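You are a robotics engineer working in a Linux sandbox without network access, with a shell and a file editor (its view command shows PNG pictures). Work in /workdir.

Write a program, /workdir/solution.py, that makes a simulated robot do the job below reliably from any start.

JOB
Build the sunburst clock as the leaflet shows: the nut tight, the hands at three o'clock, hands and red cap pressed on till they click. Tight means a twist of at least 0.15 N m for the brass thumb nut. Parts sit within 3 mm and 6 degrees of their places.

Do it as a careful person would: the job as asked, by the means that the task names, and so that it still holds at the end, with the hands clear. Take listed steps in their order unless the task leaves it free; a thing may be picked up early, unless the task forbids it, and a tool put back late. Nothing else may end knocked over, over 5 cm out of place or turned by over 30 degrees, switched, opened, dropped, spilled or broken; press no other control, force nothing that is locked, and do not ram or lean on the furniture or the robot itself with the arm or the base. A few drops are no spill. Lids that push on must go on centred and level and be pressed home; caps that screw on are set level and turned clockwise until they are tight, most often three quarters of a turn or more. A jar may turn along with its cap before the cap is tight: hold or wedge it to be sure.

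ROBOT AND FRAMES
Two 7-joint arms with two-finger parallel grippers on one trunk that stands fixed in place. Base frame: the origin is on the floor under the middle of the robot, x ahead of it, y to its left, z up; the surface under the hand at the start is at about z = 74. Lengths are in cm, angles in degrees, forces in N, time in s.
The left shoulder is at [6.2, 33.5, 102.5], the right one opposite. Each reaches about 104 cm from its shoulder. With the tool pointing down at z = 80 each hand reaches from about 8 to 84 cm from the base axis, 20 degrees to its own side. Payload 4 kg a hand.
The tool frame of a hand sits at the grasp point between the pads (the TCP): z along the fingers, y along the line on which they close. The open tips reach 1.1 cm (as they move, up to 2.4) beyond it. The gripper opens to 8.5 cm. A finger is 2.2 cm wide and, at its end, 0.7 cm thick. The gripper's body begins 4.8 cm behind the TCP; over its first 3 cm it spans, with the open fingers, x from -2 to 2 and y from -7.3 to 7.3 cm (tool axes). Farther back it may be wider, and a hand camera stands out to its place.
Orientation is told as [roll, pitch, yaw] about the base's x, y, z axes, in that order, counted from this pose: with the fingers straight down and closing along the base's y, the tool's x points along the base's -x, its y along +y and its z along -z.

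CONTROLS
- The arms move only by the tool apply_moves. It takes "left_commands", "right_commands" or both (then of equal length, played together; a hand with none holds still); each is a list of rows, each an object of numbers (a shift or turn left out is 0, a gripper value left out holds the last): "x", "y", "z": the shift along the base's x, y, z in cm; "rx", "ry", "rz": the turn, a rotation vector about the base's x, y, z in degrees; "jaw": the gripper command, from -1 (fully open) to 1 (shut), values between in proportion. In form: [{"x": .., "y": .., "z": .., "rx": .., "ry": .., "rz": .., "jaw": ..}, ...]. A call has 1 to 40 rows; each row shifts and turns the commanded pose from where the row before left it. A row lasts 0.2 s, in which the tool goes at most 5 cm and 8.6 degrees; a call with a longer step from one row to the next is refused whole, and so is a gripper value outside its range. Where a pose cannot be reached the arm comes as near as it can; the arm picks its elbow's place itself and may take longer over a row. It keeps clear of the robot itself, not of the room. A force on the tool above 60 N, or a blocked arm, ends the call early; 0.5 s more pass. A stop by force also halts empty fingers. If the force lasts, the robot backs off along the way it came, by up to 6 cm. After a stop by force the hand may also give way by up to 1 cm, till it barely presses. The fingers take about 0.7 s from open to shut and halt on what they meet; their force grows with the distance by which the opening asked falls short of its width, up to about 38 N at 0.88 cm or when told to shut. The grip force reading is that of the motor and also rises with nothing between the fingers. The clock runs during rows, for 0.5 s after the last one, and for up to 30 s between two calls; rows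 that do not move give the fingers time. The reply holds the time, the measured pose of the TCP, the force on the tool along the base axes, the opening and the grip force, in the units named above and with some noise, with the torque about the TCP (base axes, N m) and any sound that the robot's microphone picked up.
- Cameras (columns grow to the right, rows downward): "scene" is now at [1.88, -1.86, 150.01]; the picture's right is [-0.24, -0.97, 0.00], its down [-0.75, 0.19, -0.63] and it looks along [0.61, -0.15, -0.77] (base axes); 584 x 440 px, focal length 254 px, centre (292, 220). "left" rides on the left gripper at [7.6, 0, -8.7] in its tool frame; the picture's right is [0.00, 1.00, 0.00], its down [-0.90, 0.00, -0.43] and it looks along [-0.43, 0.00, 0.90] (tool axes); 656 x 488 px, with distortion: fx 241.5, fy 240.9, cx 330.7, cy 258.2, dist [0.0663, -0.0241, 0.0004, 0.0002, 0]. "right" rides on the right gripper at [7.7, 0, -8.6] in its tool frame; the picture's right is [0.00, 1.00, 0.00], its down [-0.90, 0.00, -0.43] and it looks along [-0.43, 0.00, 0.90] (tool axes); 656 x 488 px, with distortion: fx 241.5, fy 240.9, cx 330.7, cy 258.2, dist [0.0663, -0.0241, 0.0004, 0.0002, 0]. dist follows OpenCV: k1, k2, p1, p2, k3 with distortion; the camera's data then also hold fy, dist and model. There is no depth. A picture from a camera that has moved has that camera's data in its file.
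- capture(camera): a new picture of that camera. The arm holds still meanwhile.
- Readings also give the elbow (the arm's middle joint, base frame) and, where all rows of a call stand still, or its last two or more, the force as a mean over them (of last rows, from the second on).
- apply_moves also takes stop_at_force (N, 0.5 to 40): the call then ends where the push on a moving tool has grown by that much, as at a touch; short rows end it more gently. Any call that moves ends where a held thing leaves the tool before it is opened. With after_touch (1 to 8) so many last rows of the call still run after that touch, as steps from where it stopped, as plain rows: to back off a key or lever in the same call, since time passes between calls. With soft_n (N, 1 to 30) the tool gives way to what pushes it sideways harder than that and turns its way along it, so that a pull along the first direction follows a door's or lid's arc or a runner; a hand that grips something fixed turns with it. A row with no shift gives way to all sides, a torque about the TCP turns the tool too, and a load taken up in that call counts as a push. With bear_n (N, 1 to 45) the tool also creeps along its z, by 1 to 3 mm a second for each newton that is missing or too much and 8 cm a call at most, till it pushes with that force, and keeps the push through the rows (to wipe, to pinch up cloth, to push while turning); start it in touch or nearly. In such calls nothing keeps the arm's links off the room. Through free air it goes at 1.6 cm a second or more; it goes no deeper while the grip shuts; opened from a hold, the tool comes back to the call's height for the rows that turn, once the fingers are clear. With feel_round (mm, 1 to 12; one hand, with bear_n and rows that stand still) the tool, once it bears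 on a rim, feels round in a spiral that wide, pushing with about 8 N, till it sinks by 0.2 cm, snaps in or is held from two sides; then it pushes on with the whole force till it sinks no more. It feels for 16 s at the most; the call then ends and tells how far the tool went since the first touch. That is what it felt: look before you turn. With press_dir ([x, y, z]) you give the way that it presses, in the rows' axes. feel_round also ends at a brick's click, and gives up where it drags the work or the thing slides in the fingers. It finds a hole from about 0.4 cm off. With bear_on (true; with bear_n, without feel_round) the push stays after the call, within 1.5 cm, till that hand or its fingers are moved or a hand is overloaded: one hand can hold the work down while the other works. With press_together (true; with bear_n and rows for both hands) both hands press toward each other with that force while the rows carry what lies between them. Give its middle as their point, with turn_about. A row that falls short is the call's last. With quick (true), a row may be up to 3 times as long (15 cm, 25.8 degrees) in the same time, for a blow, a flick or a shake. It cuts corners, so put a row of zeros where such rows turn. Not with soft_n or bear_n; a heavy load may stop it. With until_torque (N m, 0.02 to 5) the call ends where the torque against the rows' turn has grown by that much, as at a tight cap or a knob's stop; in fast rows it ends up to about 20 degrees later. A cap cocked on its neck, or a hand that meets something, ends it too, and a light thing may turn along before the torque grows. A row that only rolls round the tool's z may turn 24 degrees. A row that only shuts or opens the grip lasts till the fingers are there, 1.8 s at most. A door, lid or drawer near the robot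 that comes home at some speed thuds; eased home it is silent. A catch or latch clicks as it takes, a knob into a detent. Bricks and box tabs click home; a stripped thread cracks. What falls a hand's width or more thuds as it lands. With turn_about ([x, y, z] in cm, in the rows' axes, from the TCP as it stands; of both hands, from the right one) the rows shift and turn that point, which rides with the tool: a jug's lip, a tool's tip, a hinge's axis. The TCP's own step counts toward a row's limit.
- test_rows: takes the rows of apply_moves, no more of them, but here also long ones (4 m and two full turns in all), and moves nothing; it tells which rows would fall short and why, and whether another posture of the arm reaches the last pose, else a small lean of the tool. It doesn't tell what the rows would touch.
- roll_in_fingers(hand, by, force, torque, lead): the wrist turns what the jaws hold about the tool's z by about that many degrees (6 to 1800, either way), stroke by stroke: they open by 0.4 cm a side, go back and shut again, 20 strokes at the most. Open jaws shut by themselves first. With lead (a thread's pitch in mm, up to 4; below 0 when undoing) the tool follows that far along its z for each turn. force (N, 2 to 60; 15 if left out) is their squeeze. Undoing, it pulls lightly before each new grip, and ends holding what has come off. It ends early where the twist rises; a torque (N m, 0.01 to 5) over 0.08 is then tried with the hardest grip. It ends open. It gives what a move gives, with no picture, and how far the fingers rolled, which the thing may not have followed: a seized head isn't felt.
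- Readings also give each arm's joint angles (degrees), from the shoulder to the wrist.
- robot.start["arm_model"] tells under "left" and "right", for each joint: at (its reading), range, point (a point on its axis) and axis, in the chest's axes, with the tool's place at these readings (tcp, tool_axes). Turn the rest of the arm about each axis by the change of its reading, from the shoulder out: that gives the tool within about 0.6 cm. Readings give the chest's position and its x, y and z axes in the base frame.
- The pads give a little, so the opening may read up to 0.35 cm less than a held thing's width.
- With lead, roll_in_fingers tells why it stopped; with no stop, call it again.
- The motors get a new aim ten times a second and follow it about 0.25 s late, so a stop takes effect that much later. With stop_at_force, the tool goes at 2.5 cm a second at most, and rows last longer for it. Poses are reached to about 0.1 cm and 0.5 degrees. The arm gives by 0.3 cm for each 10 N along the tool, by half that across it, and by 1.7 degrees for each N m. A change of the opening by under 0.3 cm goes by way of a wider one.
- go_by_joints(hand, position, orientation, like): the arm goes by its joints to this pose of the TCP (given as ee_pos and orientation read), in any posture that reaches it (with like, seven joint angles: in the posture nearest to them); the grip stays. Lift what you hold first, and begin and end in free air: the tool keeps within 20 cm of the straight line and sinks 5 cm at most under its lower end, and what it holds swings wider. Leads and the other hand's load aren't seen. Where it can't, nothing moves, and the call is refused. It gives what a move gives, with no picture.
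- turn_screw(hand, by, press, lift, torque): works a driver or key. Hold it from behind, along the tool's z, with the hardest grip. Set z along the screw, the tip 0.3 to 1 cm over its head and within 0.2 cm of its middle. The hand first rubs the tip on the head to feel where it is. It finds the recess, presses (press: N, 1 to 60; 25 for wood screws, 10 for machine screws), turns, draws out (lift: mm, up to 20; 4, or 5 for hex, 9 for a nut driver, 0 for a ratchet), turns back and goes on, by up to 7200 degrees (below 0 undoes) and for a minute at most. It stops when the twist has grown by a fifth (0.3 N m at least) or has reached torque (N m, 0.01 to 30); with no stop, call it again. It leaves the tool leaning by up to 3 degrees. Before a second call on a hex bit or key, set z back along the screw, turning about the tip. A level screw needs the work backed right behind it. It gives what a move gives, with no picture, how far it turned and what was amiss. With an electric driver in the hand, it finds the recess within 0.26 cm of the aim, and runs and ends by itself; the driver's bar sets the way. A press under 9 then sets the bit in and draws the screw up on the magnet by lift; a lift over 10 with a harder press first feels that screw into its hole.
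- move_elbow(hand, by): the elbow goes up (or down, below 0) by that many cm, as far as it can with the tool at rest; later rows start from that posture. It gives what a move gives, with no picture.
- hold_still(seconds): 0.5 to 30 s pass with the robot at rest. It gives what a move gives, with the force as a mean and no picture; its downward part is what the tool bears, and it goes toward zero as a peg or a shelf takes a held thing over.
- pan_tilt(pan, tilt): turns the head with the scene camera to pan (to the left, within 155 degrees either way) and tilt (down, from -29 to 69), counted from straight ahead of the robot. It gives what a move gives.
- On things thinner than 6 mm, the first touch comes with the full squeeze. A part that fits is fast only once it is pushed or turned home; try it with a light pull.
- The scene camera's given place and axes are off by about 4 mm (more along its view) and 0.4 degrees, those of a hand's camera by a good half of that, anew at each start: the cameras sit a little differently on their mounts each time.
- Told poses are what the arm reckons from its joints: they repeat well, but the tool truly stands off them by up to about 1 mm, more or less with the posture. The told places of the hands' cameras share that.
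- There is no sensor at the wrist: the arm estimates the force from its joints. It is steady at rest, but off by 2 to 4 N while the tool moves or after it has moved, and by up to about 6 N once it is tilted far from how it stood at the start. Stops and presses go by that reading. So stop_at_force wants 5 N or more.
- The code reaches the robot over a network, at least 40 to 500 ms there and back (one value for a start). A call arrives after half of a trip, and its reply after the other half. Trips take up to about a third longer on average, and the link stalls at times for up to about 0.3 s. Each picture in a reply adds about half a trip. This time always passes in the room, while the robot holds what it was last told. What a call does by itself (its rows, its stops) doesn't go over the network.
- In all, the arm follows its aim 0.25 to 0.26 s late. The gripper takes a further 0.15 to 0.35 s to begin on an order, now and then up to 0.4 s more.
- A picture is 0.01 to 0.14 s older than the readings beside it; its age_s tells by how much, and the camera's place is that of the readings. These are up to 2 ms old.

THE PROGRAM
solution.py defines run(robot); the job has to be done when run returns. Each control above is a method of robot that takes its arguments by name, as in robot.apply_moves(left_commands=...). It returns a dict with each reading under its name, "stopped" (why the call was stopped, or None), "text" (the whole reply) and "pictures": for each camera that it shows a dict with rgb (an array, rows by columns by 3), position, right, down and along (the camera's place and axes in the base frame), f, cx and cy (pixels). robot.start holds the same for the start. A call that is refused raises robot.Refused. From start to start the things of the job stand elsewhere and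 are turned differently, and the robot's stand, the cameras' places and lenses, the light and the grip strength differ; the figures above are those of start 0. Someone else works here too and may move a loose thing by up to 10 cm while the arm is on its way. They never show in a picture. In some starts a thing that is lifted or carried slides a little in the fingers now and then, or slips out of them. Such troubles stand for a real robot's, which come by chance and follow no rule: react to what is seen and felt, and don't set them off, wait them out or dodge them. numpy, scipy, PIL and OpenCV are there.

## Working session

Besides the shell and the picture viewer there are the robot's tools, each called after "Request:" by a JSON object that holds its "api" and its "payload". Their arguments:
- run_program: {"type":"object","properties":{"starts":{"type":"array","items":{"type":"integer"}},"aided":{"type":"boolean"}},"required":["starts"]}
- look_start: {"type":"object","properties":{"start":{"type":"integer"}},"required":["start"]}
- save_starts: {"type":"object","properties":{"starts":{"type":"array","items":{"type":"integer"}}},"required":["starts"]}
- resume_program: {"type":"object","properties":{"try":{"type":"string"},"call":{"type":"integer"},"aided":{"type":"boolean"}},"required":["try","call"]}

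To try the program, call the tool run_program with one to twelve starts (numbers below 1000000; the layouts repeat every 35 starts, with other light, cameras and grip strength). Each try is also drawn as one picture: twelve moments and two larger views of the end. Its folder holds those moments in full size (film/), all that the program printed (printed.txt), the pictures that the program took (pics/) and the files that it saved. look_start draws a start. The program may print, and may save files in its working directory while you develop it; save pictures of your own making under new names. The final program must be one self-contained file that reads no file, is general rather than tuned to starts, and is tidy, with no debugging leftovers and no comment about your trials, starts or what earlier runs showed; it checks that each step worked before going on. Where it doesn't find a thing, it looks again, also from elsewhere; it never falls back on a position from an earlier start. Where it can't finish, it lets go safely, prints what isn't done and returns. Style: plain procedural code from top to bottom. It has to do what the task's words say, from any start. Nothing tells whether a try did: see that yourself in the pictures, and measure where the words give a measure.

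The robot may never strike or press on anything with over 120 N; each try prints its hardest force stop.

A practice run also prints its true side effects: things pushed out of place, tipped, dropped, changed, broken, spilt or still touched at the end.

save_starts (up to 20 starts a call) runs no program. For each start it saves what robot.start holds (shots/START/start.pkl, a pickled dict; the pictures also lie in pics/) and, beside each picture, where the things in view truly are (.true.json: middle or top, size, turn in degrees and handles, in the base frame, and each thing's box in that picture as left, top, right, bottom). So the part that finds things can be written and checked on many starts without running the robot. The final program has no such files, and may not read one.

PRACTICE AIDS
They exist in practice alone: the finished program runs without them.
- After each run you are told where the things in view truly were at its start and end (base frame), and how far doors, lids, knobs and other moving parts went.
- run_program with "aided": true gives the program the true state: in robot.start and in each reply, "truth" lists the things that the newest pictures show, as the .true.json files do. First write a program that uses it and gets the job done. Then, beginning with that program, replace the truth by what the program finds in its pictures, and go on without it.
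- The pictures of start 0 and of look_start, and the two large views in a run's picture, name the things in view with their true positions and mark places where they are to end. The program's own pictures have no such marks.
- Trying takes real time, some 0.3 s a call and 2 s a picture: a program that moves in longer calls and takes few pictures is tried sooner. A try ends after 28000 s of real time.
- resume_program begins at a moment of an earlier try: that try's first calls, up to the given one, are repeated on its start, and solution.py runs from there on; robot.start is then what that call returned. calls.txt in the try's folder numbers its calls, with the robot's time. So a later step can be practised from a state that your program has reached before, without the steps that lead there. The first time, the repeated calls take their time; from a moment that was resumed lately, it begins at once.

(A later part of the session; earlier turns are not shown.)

View /workdir/dev/scenes0.png

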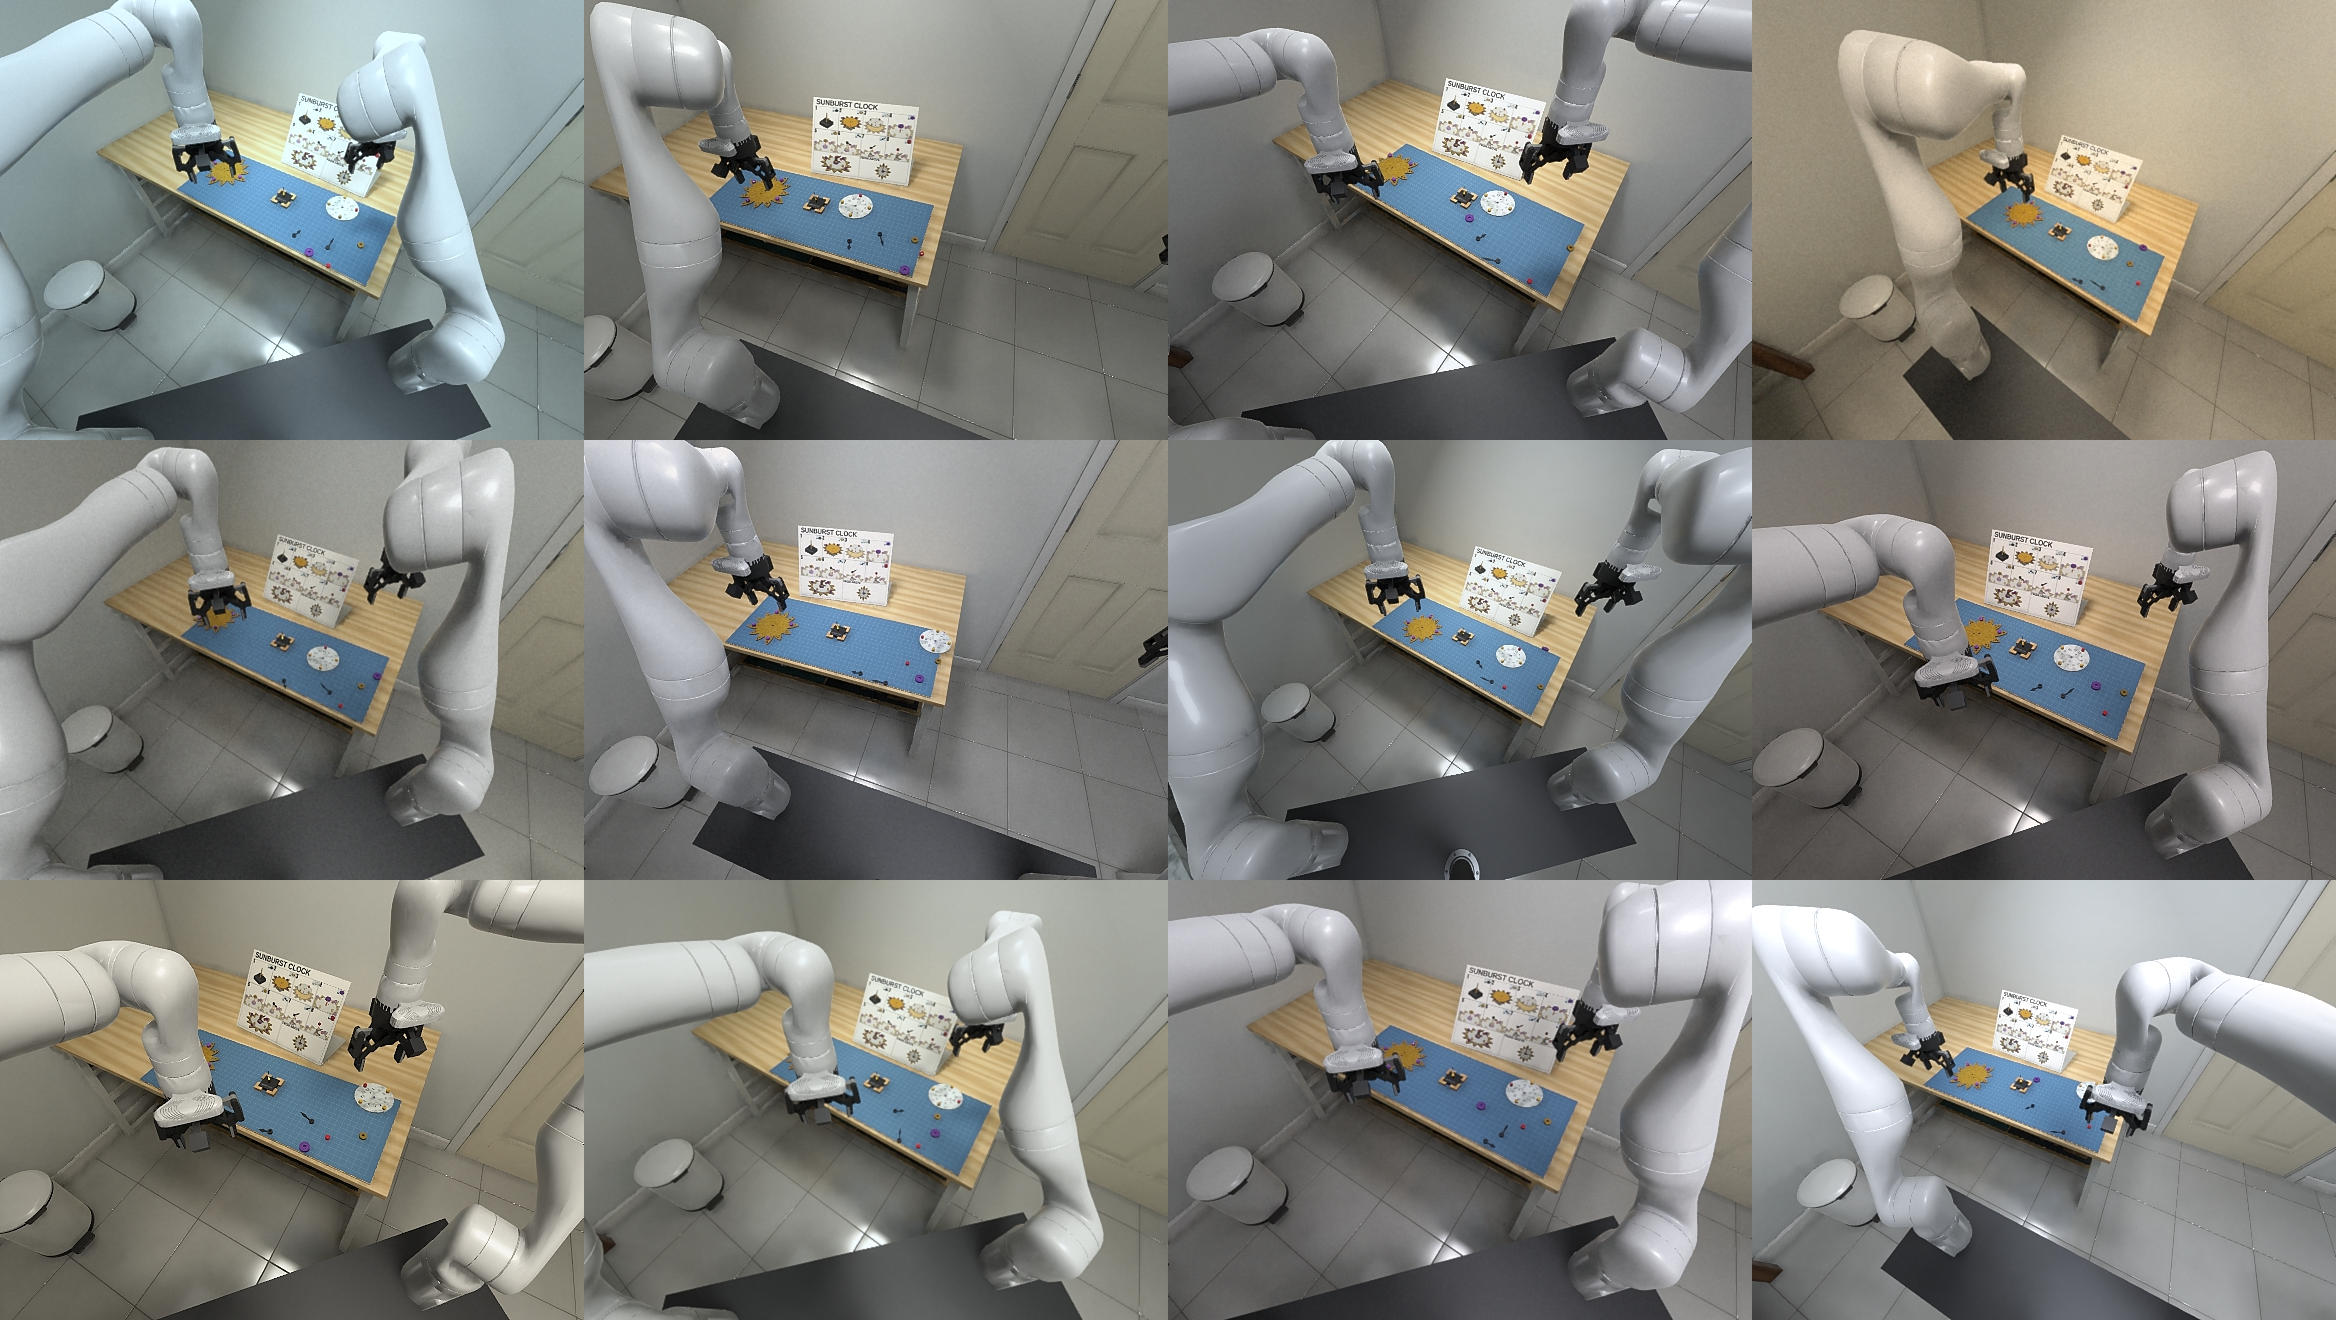

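```bash
cd /workdir; cat > dev/base.py <<'E'
import numpy as np, cv2
from scipy.spatial.transform import Rotation as Rot
DOWN = np.diag([-1.0, 1.0, -1.0])
def rot_of(o):
    return Rot.from_euler('xyz', o, degrees=True).as_matrix() @ DOWN
class S: pass
def pose(r, h):
    return np.array(r[h + '_ee_pos'], float), rot_of(r[h + '_orientation'])
def rows_to(p0, R0, p1, R1, step=4.0, turn=8.0, jaw=None):
    d = np.asarray(p1, float) - p0
    w = Rot.from_matrix(R1 @ R0.T).as_rotvec(degrees=True)
    n = max(1, int(np.ceil(max(np.linalg.norm(d) / step, np.linalg.norm(w) / turn))))
    row = dict(zip(('x', 'y', 'z', 'rx', 'ry', 'rz'), map(float, np.r_[d, w] / n)))
    if jaw is not None: row['jaw'] = jaw
    return [dict(row) for _ in range(n)]
def go(robot, h, p, o, jaw=None, **k):
    p0, R0 = pose(S.r, h)
    rows = rows_to(p0, R0, p, rot_of(o), jaw=jaw)
    while rows:
        S.r = robot.apply_moves(**{h + '_commands': rows[:40]}, **k); rows = rows[40:]
    print('go', h, np.round(p,2), o, '->', S.r[h + '_ee_pos'], S.r[h + '_orientation'], S.r[h+'_joint angles'], S.r['stopped'], list(S.r.get('pictures', {})), 't', S.r['t'])
    return S.r
E
cat dev/base.py > solution.py; cat >> solution.py <<'E'
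def run(robot):
    S.r = robot.start
    print(dir(robot))
    r = go(robot, 'left', [60, 35, 100], [0, -30, 0]); print(r['text'])
    r = robot.capture(camera='left'); print(r['text'], r.keys())
    for p in ([72, 33, 97],[80, 44, 94],[80, 33, 94],[80, 22, 94],[77, 44, 87],[77, 33, 87],[77, 22, 87]):
        go(robot, 'left', p, [0, -55, 0])
        robot.capture(camera='left')
    go(robot, 'left', [62, 33, 95], [0, 0, 0])
    for p in ([62.5, 40, 85],[62.8, 61.2, 85],[62.8, 61.2, 79],[62.8, 61.2, 85],[65.8, 20.7, 85],[65.8, 20.7, 79],[64.4, 8.3, 79],[75.7, 6.8, 79],[57.9, 2.7, 79],[48.8, 14.6, 79],[45.9, 21.5, 79]):
        go(robot, 'left', p, [0, 0, 0])
        robot.capture(camera='left')
    print(robot.test_rows(left_commands=[{'x':60}]))
E
```

```text
(no output)
```

Request:
{"api": "run_program", "payload": {"starts": [3], "aided": true}}

```text
start 3: the program ran to its end; ended at 55 s after 40 calls; force stops 0; side effects: none; picture: runs/004_start3/film.png
truly, at the start (base frame, cm): gold sunburst middle [62.8, 61.2, 75.7], turned 9.0 degrees; marble clock face middle [65.8, 20.7, 75.7], turned 29.0 degrees; purple spacer ring middle [75.7, 6.8, 75.2], turned 37.0 degrees; brass thumb nut middle [64.4, 8.3, 75.2], turned 150.0 degrees; short hour hand middle [45.9, 21.5, 75.2], turned 98.0 degrees; long minute hand middle [48.8, 14.6, 75.2], turned -4.0 degrees; red shaft cap middle [57.9, 2.7, 75.4], turned -172.0 degrees; clock movement middle [62.5, 40.0, 78.3], turned -90.0 degrees; blue project board middle [60.5, 40.0, 75.0], turned -90.0 degrees
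truly, at the end (base frame, cm): gold sunburst middle [62.8, 61.2, 75.7], turned 9.0 degrees; marble clock face middle [65.8, 20.7, 75.7], turned 29.0 degrees; purple spacer ring middle [75.7, 6.8, 75.2], turned 37.0 degrees; brass thumb nut middle [64.4, 8.3, 75.2], turned 150.0 degrees; short hour hand middle [45.9, 21.5, 75.2], turned 98.0 degrees; long minute hand middle [48.8, 14.6, 75.2], turned -4.0 degrees; red shaft cap middle [57.9, 2.7, 75.4], turned -172.0 degrees; blue project board middle [60.5, 40.0, 75.0], turned -90.0 degrees; clock movement middle [62.5, 40.0, 78.3], turned -90.0 degrees
1, -40.2, 74.1, -167.6] None [] t 38.9
go left [65.8 20.7 79. ] [0, 0, 0] -> [65.84, 20.66, 79.08] [-0.1, 0.2, -0.2] [31.8, 61.0, 45.8, 67.9, -42.8, 67.7, -165.6] None [] t 40.9
go left [64.4  8.3 79. ] [0, 0, 0] -> [64.44, 8.3, 78.88] [-0.1, -0.1, -0.1] [44.5, 66.6, 56.0, 61.8, -52.2, 74.5, -175.2] None [] t 43.4
go left [75.7  6.8 79. ] [0, 0, 0] -> [68.6, 7.78, 78.97] [0.1, -0.1, -0.1] [43.1, 83.1, 92.8, 47.3, -86.7, 96.6, -175.3] None [] t 46.8
go left [57.9  2.7 79. ] [0, 0, 0] -> [57.9, 2.69, 79.0] [-0.2, -0.3, -0.1] [61.6, 83.0, 94.7, 72.2, -85.0, 96.3, -168.7] None [] t 48.9
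go left [48.8 14.6 79. ] [0, 0, 0] -> [48.78, 14.65, 78.99] [0.0, 0.0, 0.3] [66.1, 82.0, 97.4, 103.4, -80.5, 95.3, -142.0] None [] t 51.3
go left [45.9 21.5 79. ] [0, 0, 0] -> [45.9, 21.44, 79.0] [-0.1, 0.1, -0.3] [62.1, 81.0, 98.3, 113.3, -78.4, 94.1, -127.5] None [] t 53.3
{'stopped': None, 'text': 'left hand would fall short: row 1 (row 1: joint 7 at its end (1 is at the shoulder); short by 29.3 cm and 0.0 degrees; no clear posture reaches the last pose from here)', 'left hand would fall short': 'row 1 (row 1: joint 7 at its end (1 is at the shoulder); short by 29.3 cm and 0.0 degrees; no clear posture reaches the last pose from here)', 'truth': [{'name': 'gold sunburst', 'centre': [62.8, 61.2, 75.7], 'size': [22.0, 22.0, 1.7], 'yaw': 9.0, 'tilt': 0, 'foot_top_z': [74.8, 76.5]}, {'name': 'marble clock face', 'centre': [65.8, 20.7, 75.7], 'size': [12.8, 12.8, 1.7], 'yaw': 29.0, 'tilt': 0, 'foot_top_z': [74.8, 76.5]}, {'name': 'purple spacer ring', 'centre': [75.7, 6.8, 75.2], 'size': [3.2, 3.2, 0.8], 'yaw': 37.0, 'tilt': 0, 'foot_top_z': [74.8, 75.6]}, {'name': 'brass thumb nut', 'centre': [64.4, 8.3, 75.2], 'size': [2.4, 2.4, 0.9], 'yaw': 150.0, 'tilt': 0, 'foot_top_z': [74.8, 75.7]}, {'name': 'short hour hand', 'centre': [45.9, 21.5, 75.2], 'size': [4.4, 1.6, 0.8], 'yaw': 98.0, 'tilt': 0, 'foot_top_z': [74.8, 75.6]}, {'name': 'long minute hand', 'centre': [48.8, 14.6, 75.2], 'size': [1.6, 6.1, 0.8], 'yaw': -4.0, 'tilt': 0, 'foot_top_z': [74.8, 75.6]}, {'name': 'red shaft cap', 'centre': [57.9, 2.7, 75.4], 'size': [1.5, 1.5, 1.2], 'yaw': -172.0, 'tilt': 0, 'foot_top_z': [74.8, 76.0]}, {'name': 'blue project board', 'centre': [60.5, 40.0, 75.0], 'size': [84.0, 33.0, 2.0], 'yaw': -90.0, 'tilt': 0, 'foot_top_z': [74.0, 76.0]}, {'name': 'clock movement', 'centre': [62.5,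 40.0, 78.3], 'size': [5.6, 5.6, 7.0], 'yaw': -90.0, 'tilt': 0, 'foot_top_z': [74.8, 81.7]}], 'pictures': {}}
```

```bash
cd /workdir; ls runs/004_start3 runs/004_start3/pics; cut -c1-400 runs/004_start3/printed.txt | head -70; cat runs/004_start3/calls.txt | head
```

```text
runs/004_start3:
calls.txt
film
film.png
pics
printed.txt
solution.py

runs/004_start3/pics:
000_left.json
000_left.png
000_right.json
000_right.png
000_scene.json
000_scene.png
002_left.json
002_left.png
004_left.json
004_left.png
007_left.json
007_left.png
010_left.json
010_left.png
012_left.json
012_left.png
015_left.json
015_left.png
017_left.json
017_left.png
020_left.json
020_left.png
024_left.json
024_left.png
026_left.json
026_left.png
029_left.json
029_left.png
031_left.json
031_left.png
034_left.json
034_left.png
036_left.json
036_left.png
038_left.json
038_left.png
041_left.json
041_left.png
043_left.json
043_left.png
045_left.json
045_left.png
048_left.json
048_left.png
['Refused', '__class__', '__delattr__', '__dict__', '__dir__', '__doc__', '__eq__', '__firstlineno__', '__format__', '__ge__', '__getattr__', '__getattribute__', '__getstate__', '__gt__', '__hash__', '__init__', '__init_subclass__', '__le__', '__lt__', '__module__', '__ne__', '__new__', '__reduce__', '__reduce_ex__', '__repr__', '__setattr__', '__sizeof__', '__static_attributes__', '__str__', '__s
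go left [ 60  35 100] [0, -30, 0] -> [59.96, 35.1, 100.06] [0.0, -29.8, 0.4] [19.3, 16.8, 28.9, 105.4, -21.5, 31.5, -158.4] None [] t 1.9
t: 1.9
left_ee_pos: [59.96, 35.1, 100.06]
left_orientation: [0.0, -29.8, 0.4]
left_force: [-0.5, 0.2, 0.1]
left_moment: [0.01, -0.03, -0.13]
left_grip_width: 8.5
left_gripper_force: 0.0
left_joint angles: [19.3, 16.8, 28.9, 105.4, -21.5, 31.5, -158.4]
left_elbow: [18.01, 29.4, 142.69]
right_ee_pos: [50.74, -49.22, 104.13]
right_orientation: [-0.1, -0.2, 0.1]
right_force: [0.5, 0.3, -0.2]
right_moment: [0.03, -0.07, 0.0]
right_grip_width: 8.5
right_gripper_force: 0.1
right_joint angles: [11.0, 28.4, 51.2, 79.2, -22.0, 82.5, -140.4]
right_elbow: [26.19, -29.9, 139.29]
left joints allow a turn about the tool's z of: [360.0, -50.0]
chest position: [0.0, -0.01, 102.49]
chest axes: [[1.0, 0.0, 0.0], [0.0, 1.0, 0.0], [0.0, 0.0, 1.0]]
head pan, tilt: [35.8, 44.2]
taken dict_keys(['stopped', 'text', 'taken', 'truth', 'pictures'])
go left [72 33 97] [0, -55, 0] -> [72.09, 32.98, 96.98] [0.4, -55.1, -0.6] [-16.8, 32.1, -23.4, 110.5, -30.7, -19.1, -142.2] None [] t 4.6
go left [80 44 94] [0, -55, 0] -> [79.98, 43.89, 94.03] [-0.2, -55.3, 0.3] [-29.6, 44.9, -27.6, 93.6, -20.7, -10.1, -139.0] None [] t 7.8
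go left [80 33 94] [0, -55, 0] -> [80.06, 33.06, 93.97] [0.3, -55.1, -0.3] [-10.4, 41.7, -16.1, 96.2, -31.4, -14.7, -141.5] None [] t 10.1
go left [80 22 94] [0, -55, 0] -> [79.9, 22.06, 93.82] [-0.6, -54.7, 0.2] [11.1, 41.4, -2.0, 94.2, -47.7, -14.4, -139.6] None [] t 13.1
go left [77 44 87] [0, -55, 0] -> [77.09, 43.93, 86.99] [0.4, -55.0, -0.3] [-31.9, 50.9, -29.0, 101.1, -8.3, -21.6, -147.0] None [] t 15.9
go left [77 33 87] [0, -55, 0] -> [76.97, 33.03, 87.11] [0.2, -55.1, 0.0] [-15.0, 48.2, -22.9, 104.1, -22.3, -28.2, -146.5] None [] t 18.9
go left [77 22 87] [0, -55, 0] -> [77.05, 22.1, 86.94] [-0.3, -54.8, 0.5] [1.3, 48.4, -18.6, 101.3, -39.2, -31.4, -141.8] None [] t 21.1
go left [62 33 95] [0, 0, 0] -> [61.93, 32.84, 95.16] [-0.4, -0.3, -0.3] [24.8, 44.2, 50.9, 71.2, -33.9, 79.2, -156.0] None [] t 25.0
go left [62.5 40.  85. ] [0, 0, 0] -> [62.58, 39.99, 84.91] [0.3, 0.0, 0.2] [16.6, 51.9, 47.0, 76.6, -38.1, 67.7, -146.7] None [] t 27.5
go left [62.8 61.2 85. ] [0, 0, 0] -> [62.82, 61.17, 85.02] [-0.2, 0.3, 0.0] [-8.9, 59.2, 45.4, 57.4, -38.9, 77.0, -133.0] None [] t 30.4
go left [62.8 61.2 79. ] [0, 0, 0] -> [62.66, 61.36, 78.98] [0.2, 0.1, 0.1] [-8.8, 62.9, 43.7, 61.4, -40.8, 69.6, -131.1] None [] t 33.1
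go left [62.8 61.2 85. ] [0, 0, 0] -> [62.84, 61.27, 85.03] [-0.1, -0.5, 0.1] [-9.0, 58.6, 44.8, 58.5, -38.7, 75.6, -132.7] None [] t 35.2
go left [65.8 20.7 85. ] [0, 0, 0] -> [65.78, 20.65, 84.99] [0.2, 0.2, -0.1] [32.4, 56.9, 48.2, 65.1, -40.2, 74.1, -167.6] None [] t 38.9
go left [65.8 20.7 79. ] [0, 0, 0] -> [65.84, 20.66, 79.08] [-0.1, 0.2, -0.2] [31.8, 61.0, 45.8, 67.9, -42.8, 67.7, -165.6] None [] t 40.9
go left [64.4  8.3 79. ] [0, 0, 0] -> [64.44, 8.3, 78.88] [-0.1, -0.1, -0.1] [44.5, 66.6, 56.0, 61.8, -52.2, 74.5, -175.2] None [] t 43.4
go left [75.7  6.8 79. ] [0, 0, 0] -> [68.6, 7.78, 78.97] [0.1, -0.1, -0.1] [43.1, 83.1, 92.8, 47.3, -86.7, 96.6, -175.3] None [] t 46.8
go left [57.9  2.7 79. ] [0, 0, 0] -> [57.9, 2.69, 79.0] [-0.2, -0.3, -0.1] [61.6, 83.0, 94.7, 72.2, -85.0, 96.3, -168.7] None [] t 48.9
go left [48.8 14.6 79. ] [0, 0, 0] -> [48.78, 14.65, 78.99] [0.0, 0.0, 0.3] [66.1, 82.0, 97.4, 103.4, -80.5, 95.3, -142.0] None [] t 51.3
go left [45.9 21.5 79. ] [0, 0, 0] -> [45.9, 21.44, 79.0] [-0.1, 0.1, -0.3] [62.1, 81.0, 98.3, 113.3, -78.4, 94.1, -127.5] None [] t 53.3
{'stopped': None, 'text': 'left hand would fall short: row 1 (row 1: joint 7 at its end (1 is at the shoulder); short by 29.3 cm and 0.0 degrees; no clear posture reaches the last pose from here)', 'left hand would fall short': 'row 1 (row 1: joint 7 at its end (1 is at the shoulder); short by 29.3 cm and 0.0 degrees; no clear posture reaches the last pose from here)', 'truth': [{'name': 'gold sun
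1 1.9 s apply_moves
2 2.4 s capture
3 4.6 s apply_moves
4 5.1 s capture
5 7.8 s apply_moves
6 8.3 s capture
7 10.1 s apply_moves
8 10.5 s capture
9 13.1 s apply_moves
10 13.6 s capture
```

```bash
cd /workdir; cat > dev/mont.py <<'E'
import sys
from PIL import Image
# usage: mont.py out cols scale rot crop files...
out,cols,scale,rot,crop=sys.argv[1],int(sys.argv[2]),float(sys.argv[3]),int(sys.argv[4]),sys.argv[5]
ims=[]
from PIL import ImageDraw
for f in sys.argv[6:]:
    im=Image.open(f).convert('RGB')
    if crop!='-': im=im.crop(tuple(map(int,crop.split(','))))
    im=im.rotate(rot,expand=True)
    im=im.resize((int(im.width*scale),int(im.height*scale)),Image.BICUBIC)
    ImageDraw.Draw(im).text((3,3),f[-40:],fill=(255,255,0)); ims.append(im)
w=max(i.width for i in ims);h=max(i.height for i in ims)
W=Image.new('RGB',(w*cols,h*((len(ims)+cols-1)//cols)))
for k,i in enumerate(ims): W.paste(i,(w*(k%cols),h*(k//cols)))
W.save(out)
E
P=runs/004_start3/pics; python3 dev/mont.py dev/a.png 1 2.2 180 - $P/004_left.png; python3 dev/mont.py dev/b.png 2 1.5 180 - $P/007_left.png $P/012_left.png $P/015_left.png $P/020_left.png
```

```text
(no output)
```

View /workdir/dev/a.png

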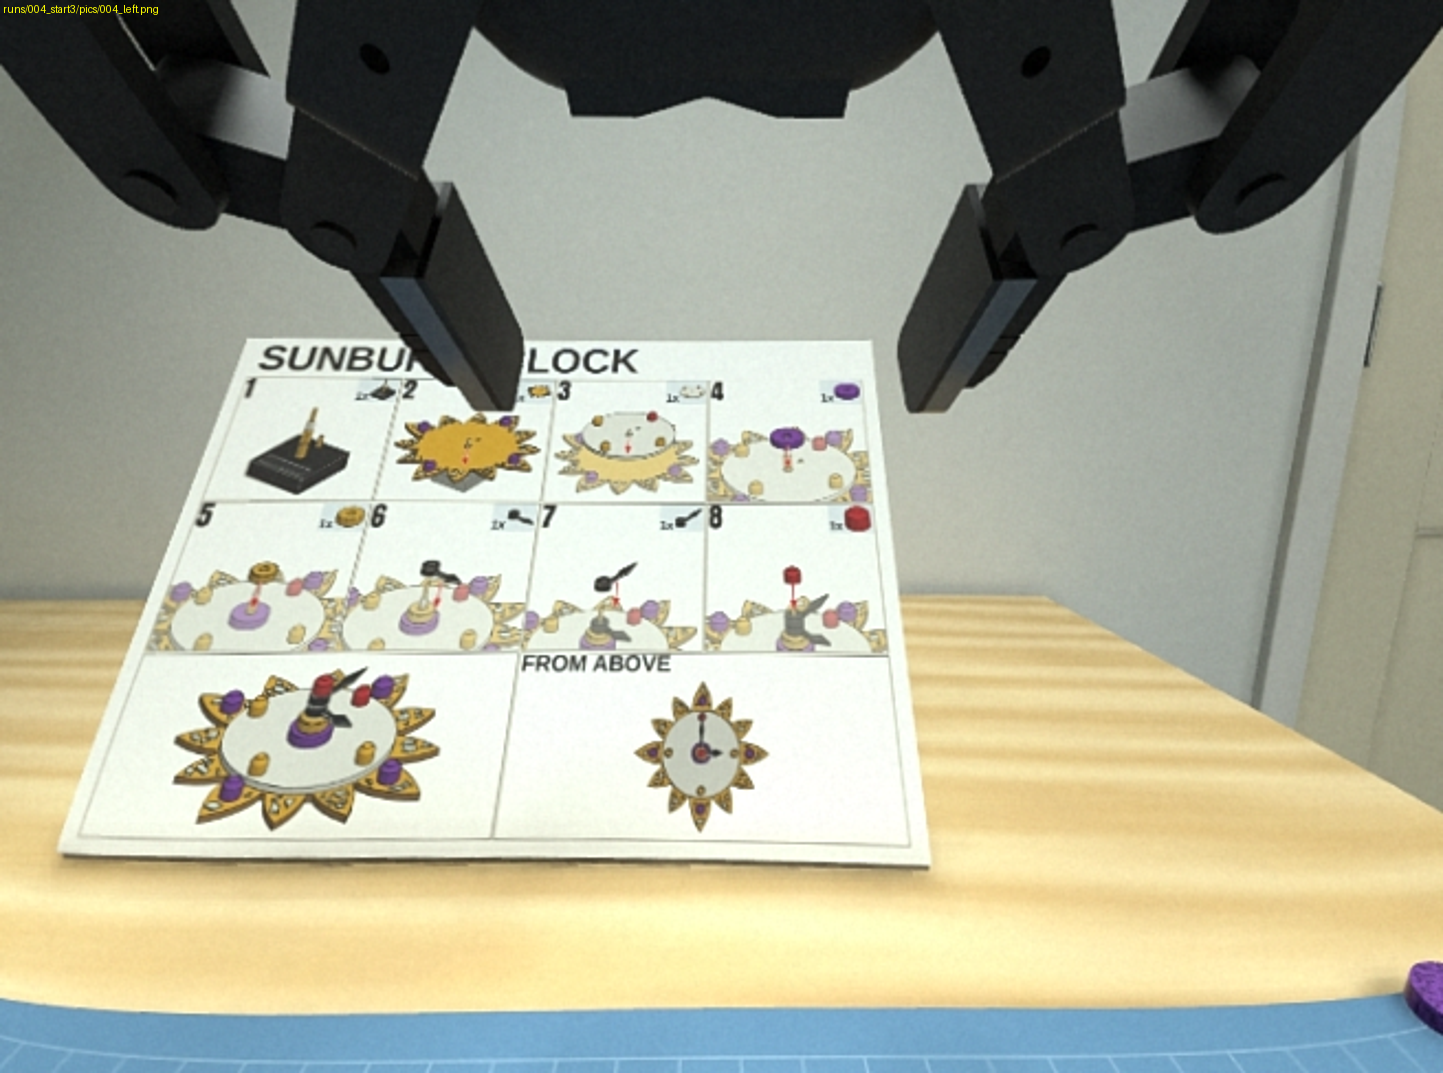

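View /workdir/dev/b.png

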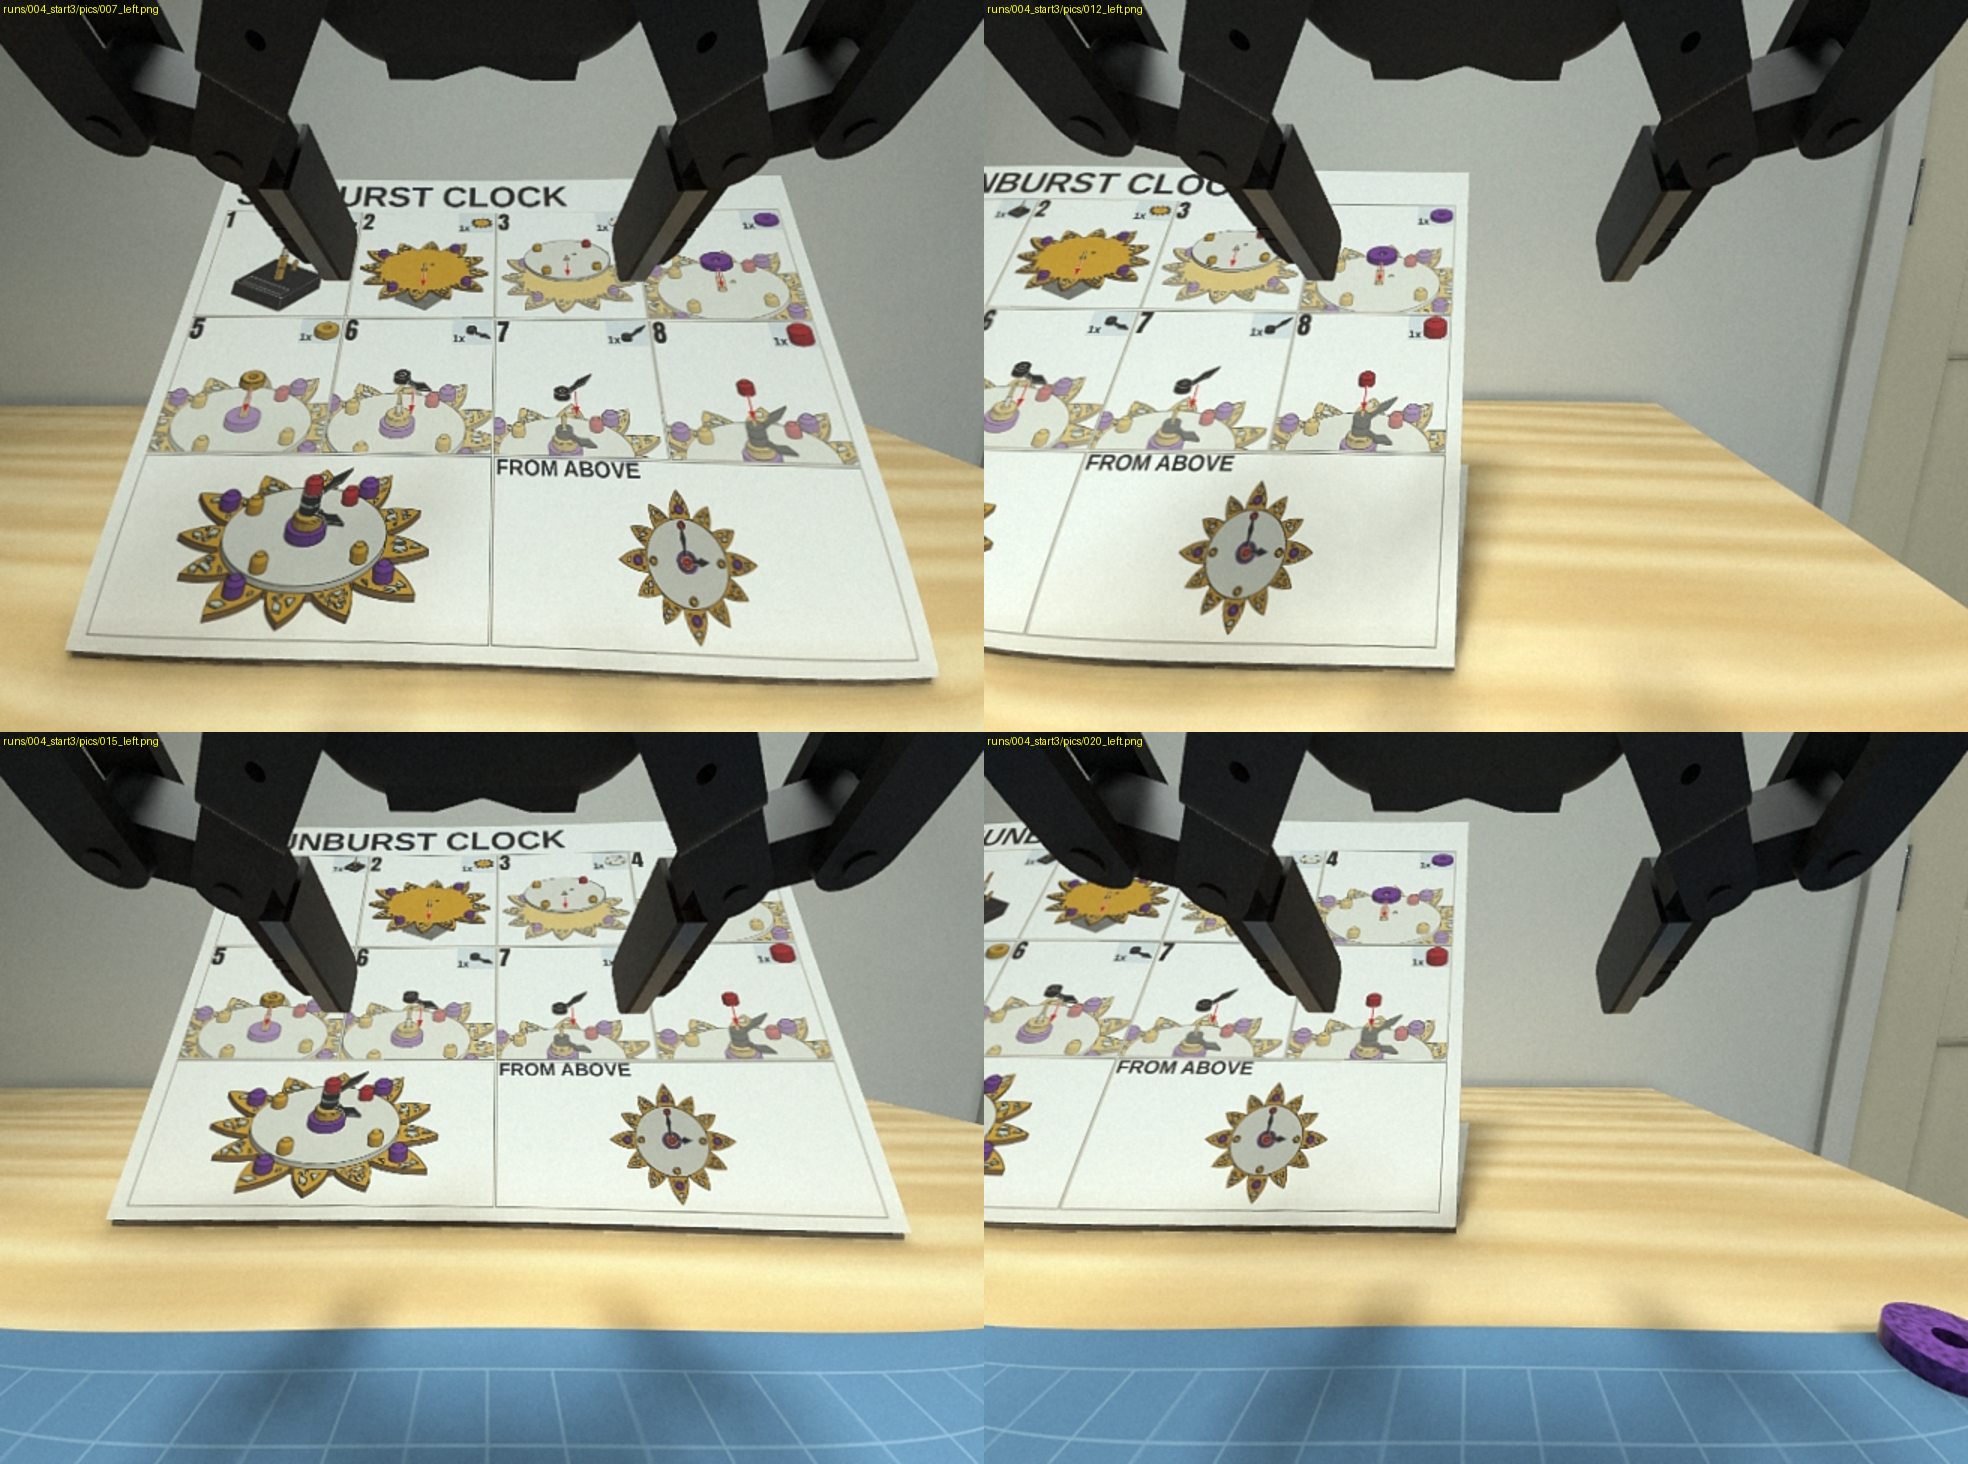

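```bash
cd /workdir; P=runs/004_start3/pics; python3 dev/mont.py dev/a.png 2 1.5 180 - $P/026_left.png $P/029_left.png $P/031_left.png $P/038_left.png; python3 dev/mont.py dev/b.png 2 1.5 180 - $P/041_left.png $P/043_left.png $P/045_left.png $P/048_left.png; ls $P | tail
```

```text
038_left.json
038_left.png
041_left.json
041_left.png
043_left.json
043_left.png
045_left.json
045_left.png
048_left.json
048_left.png
```

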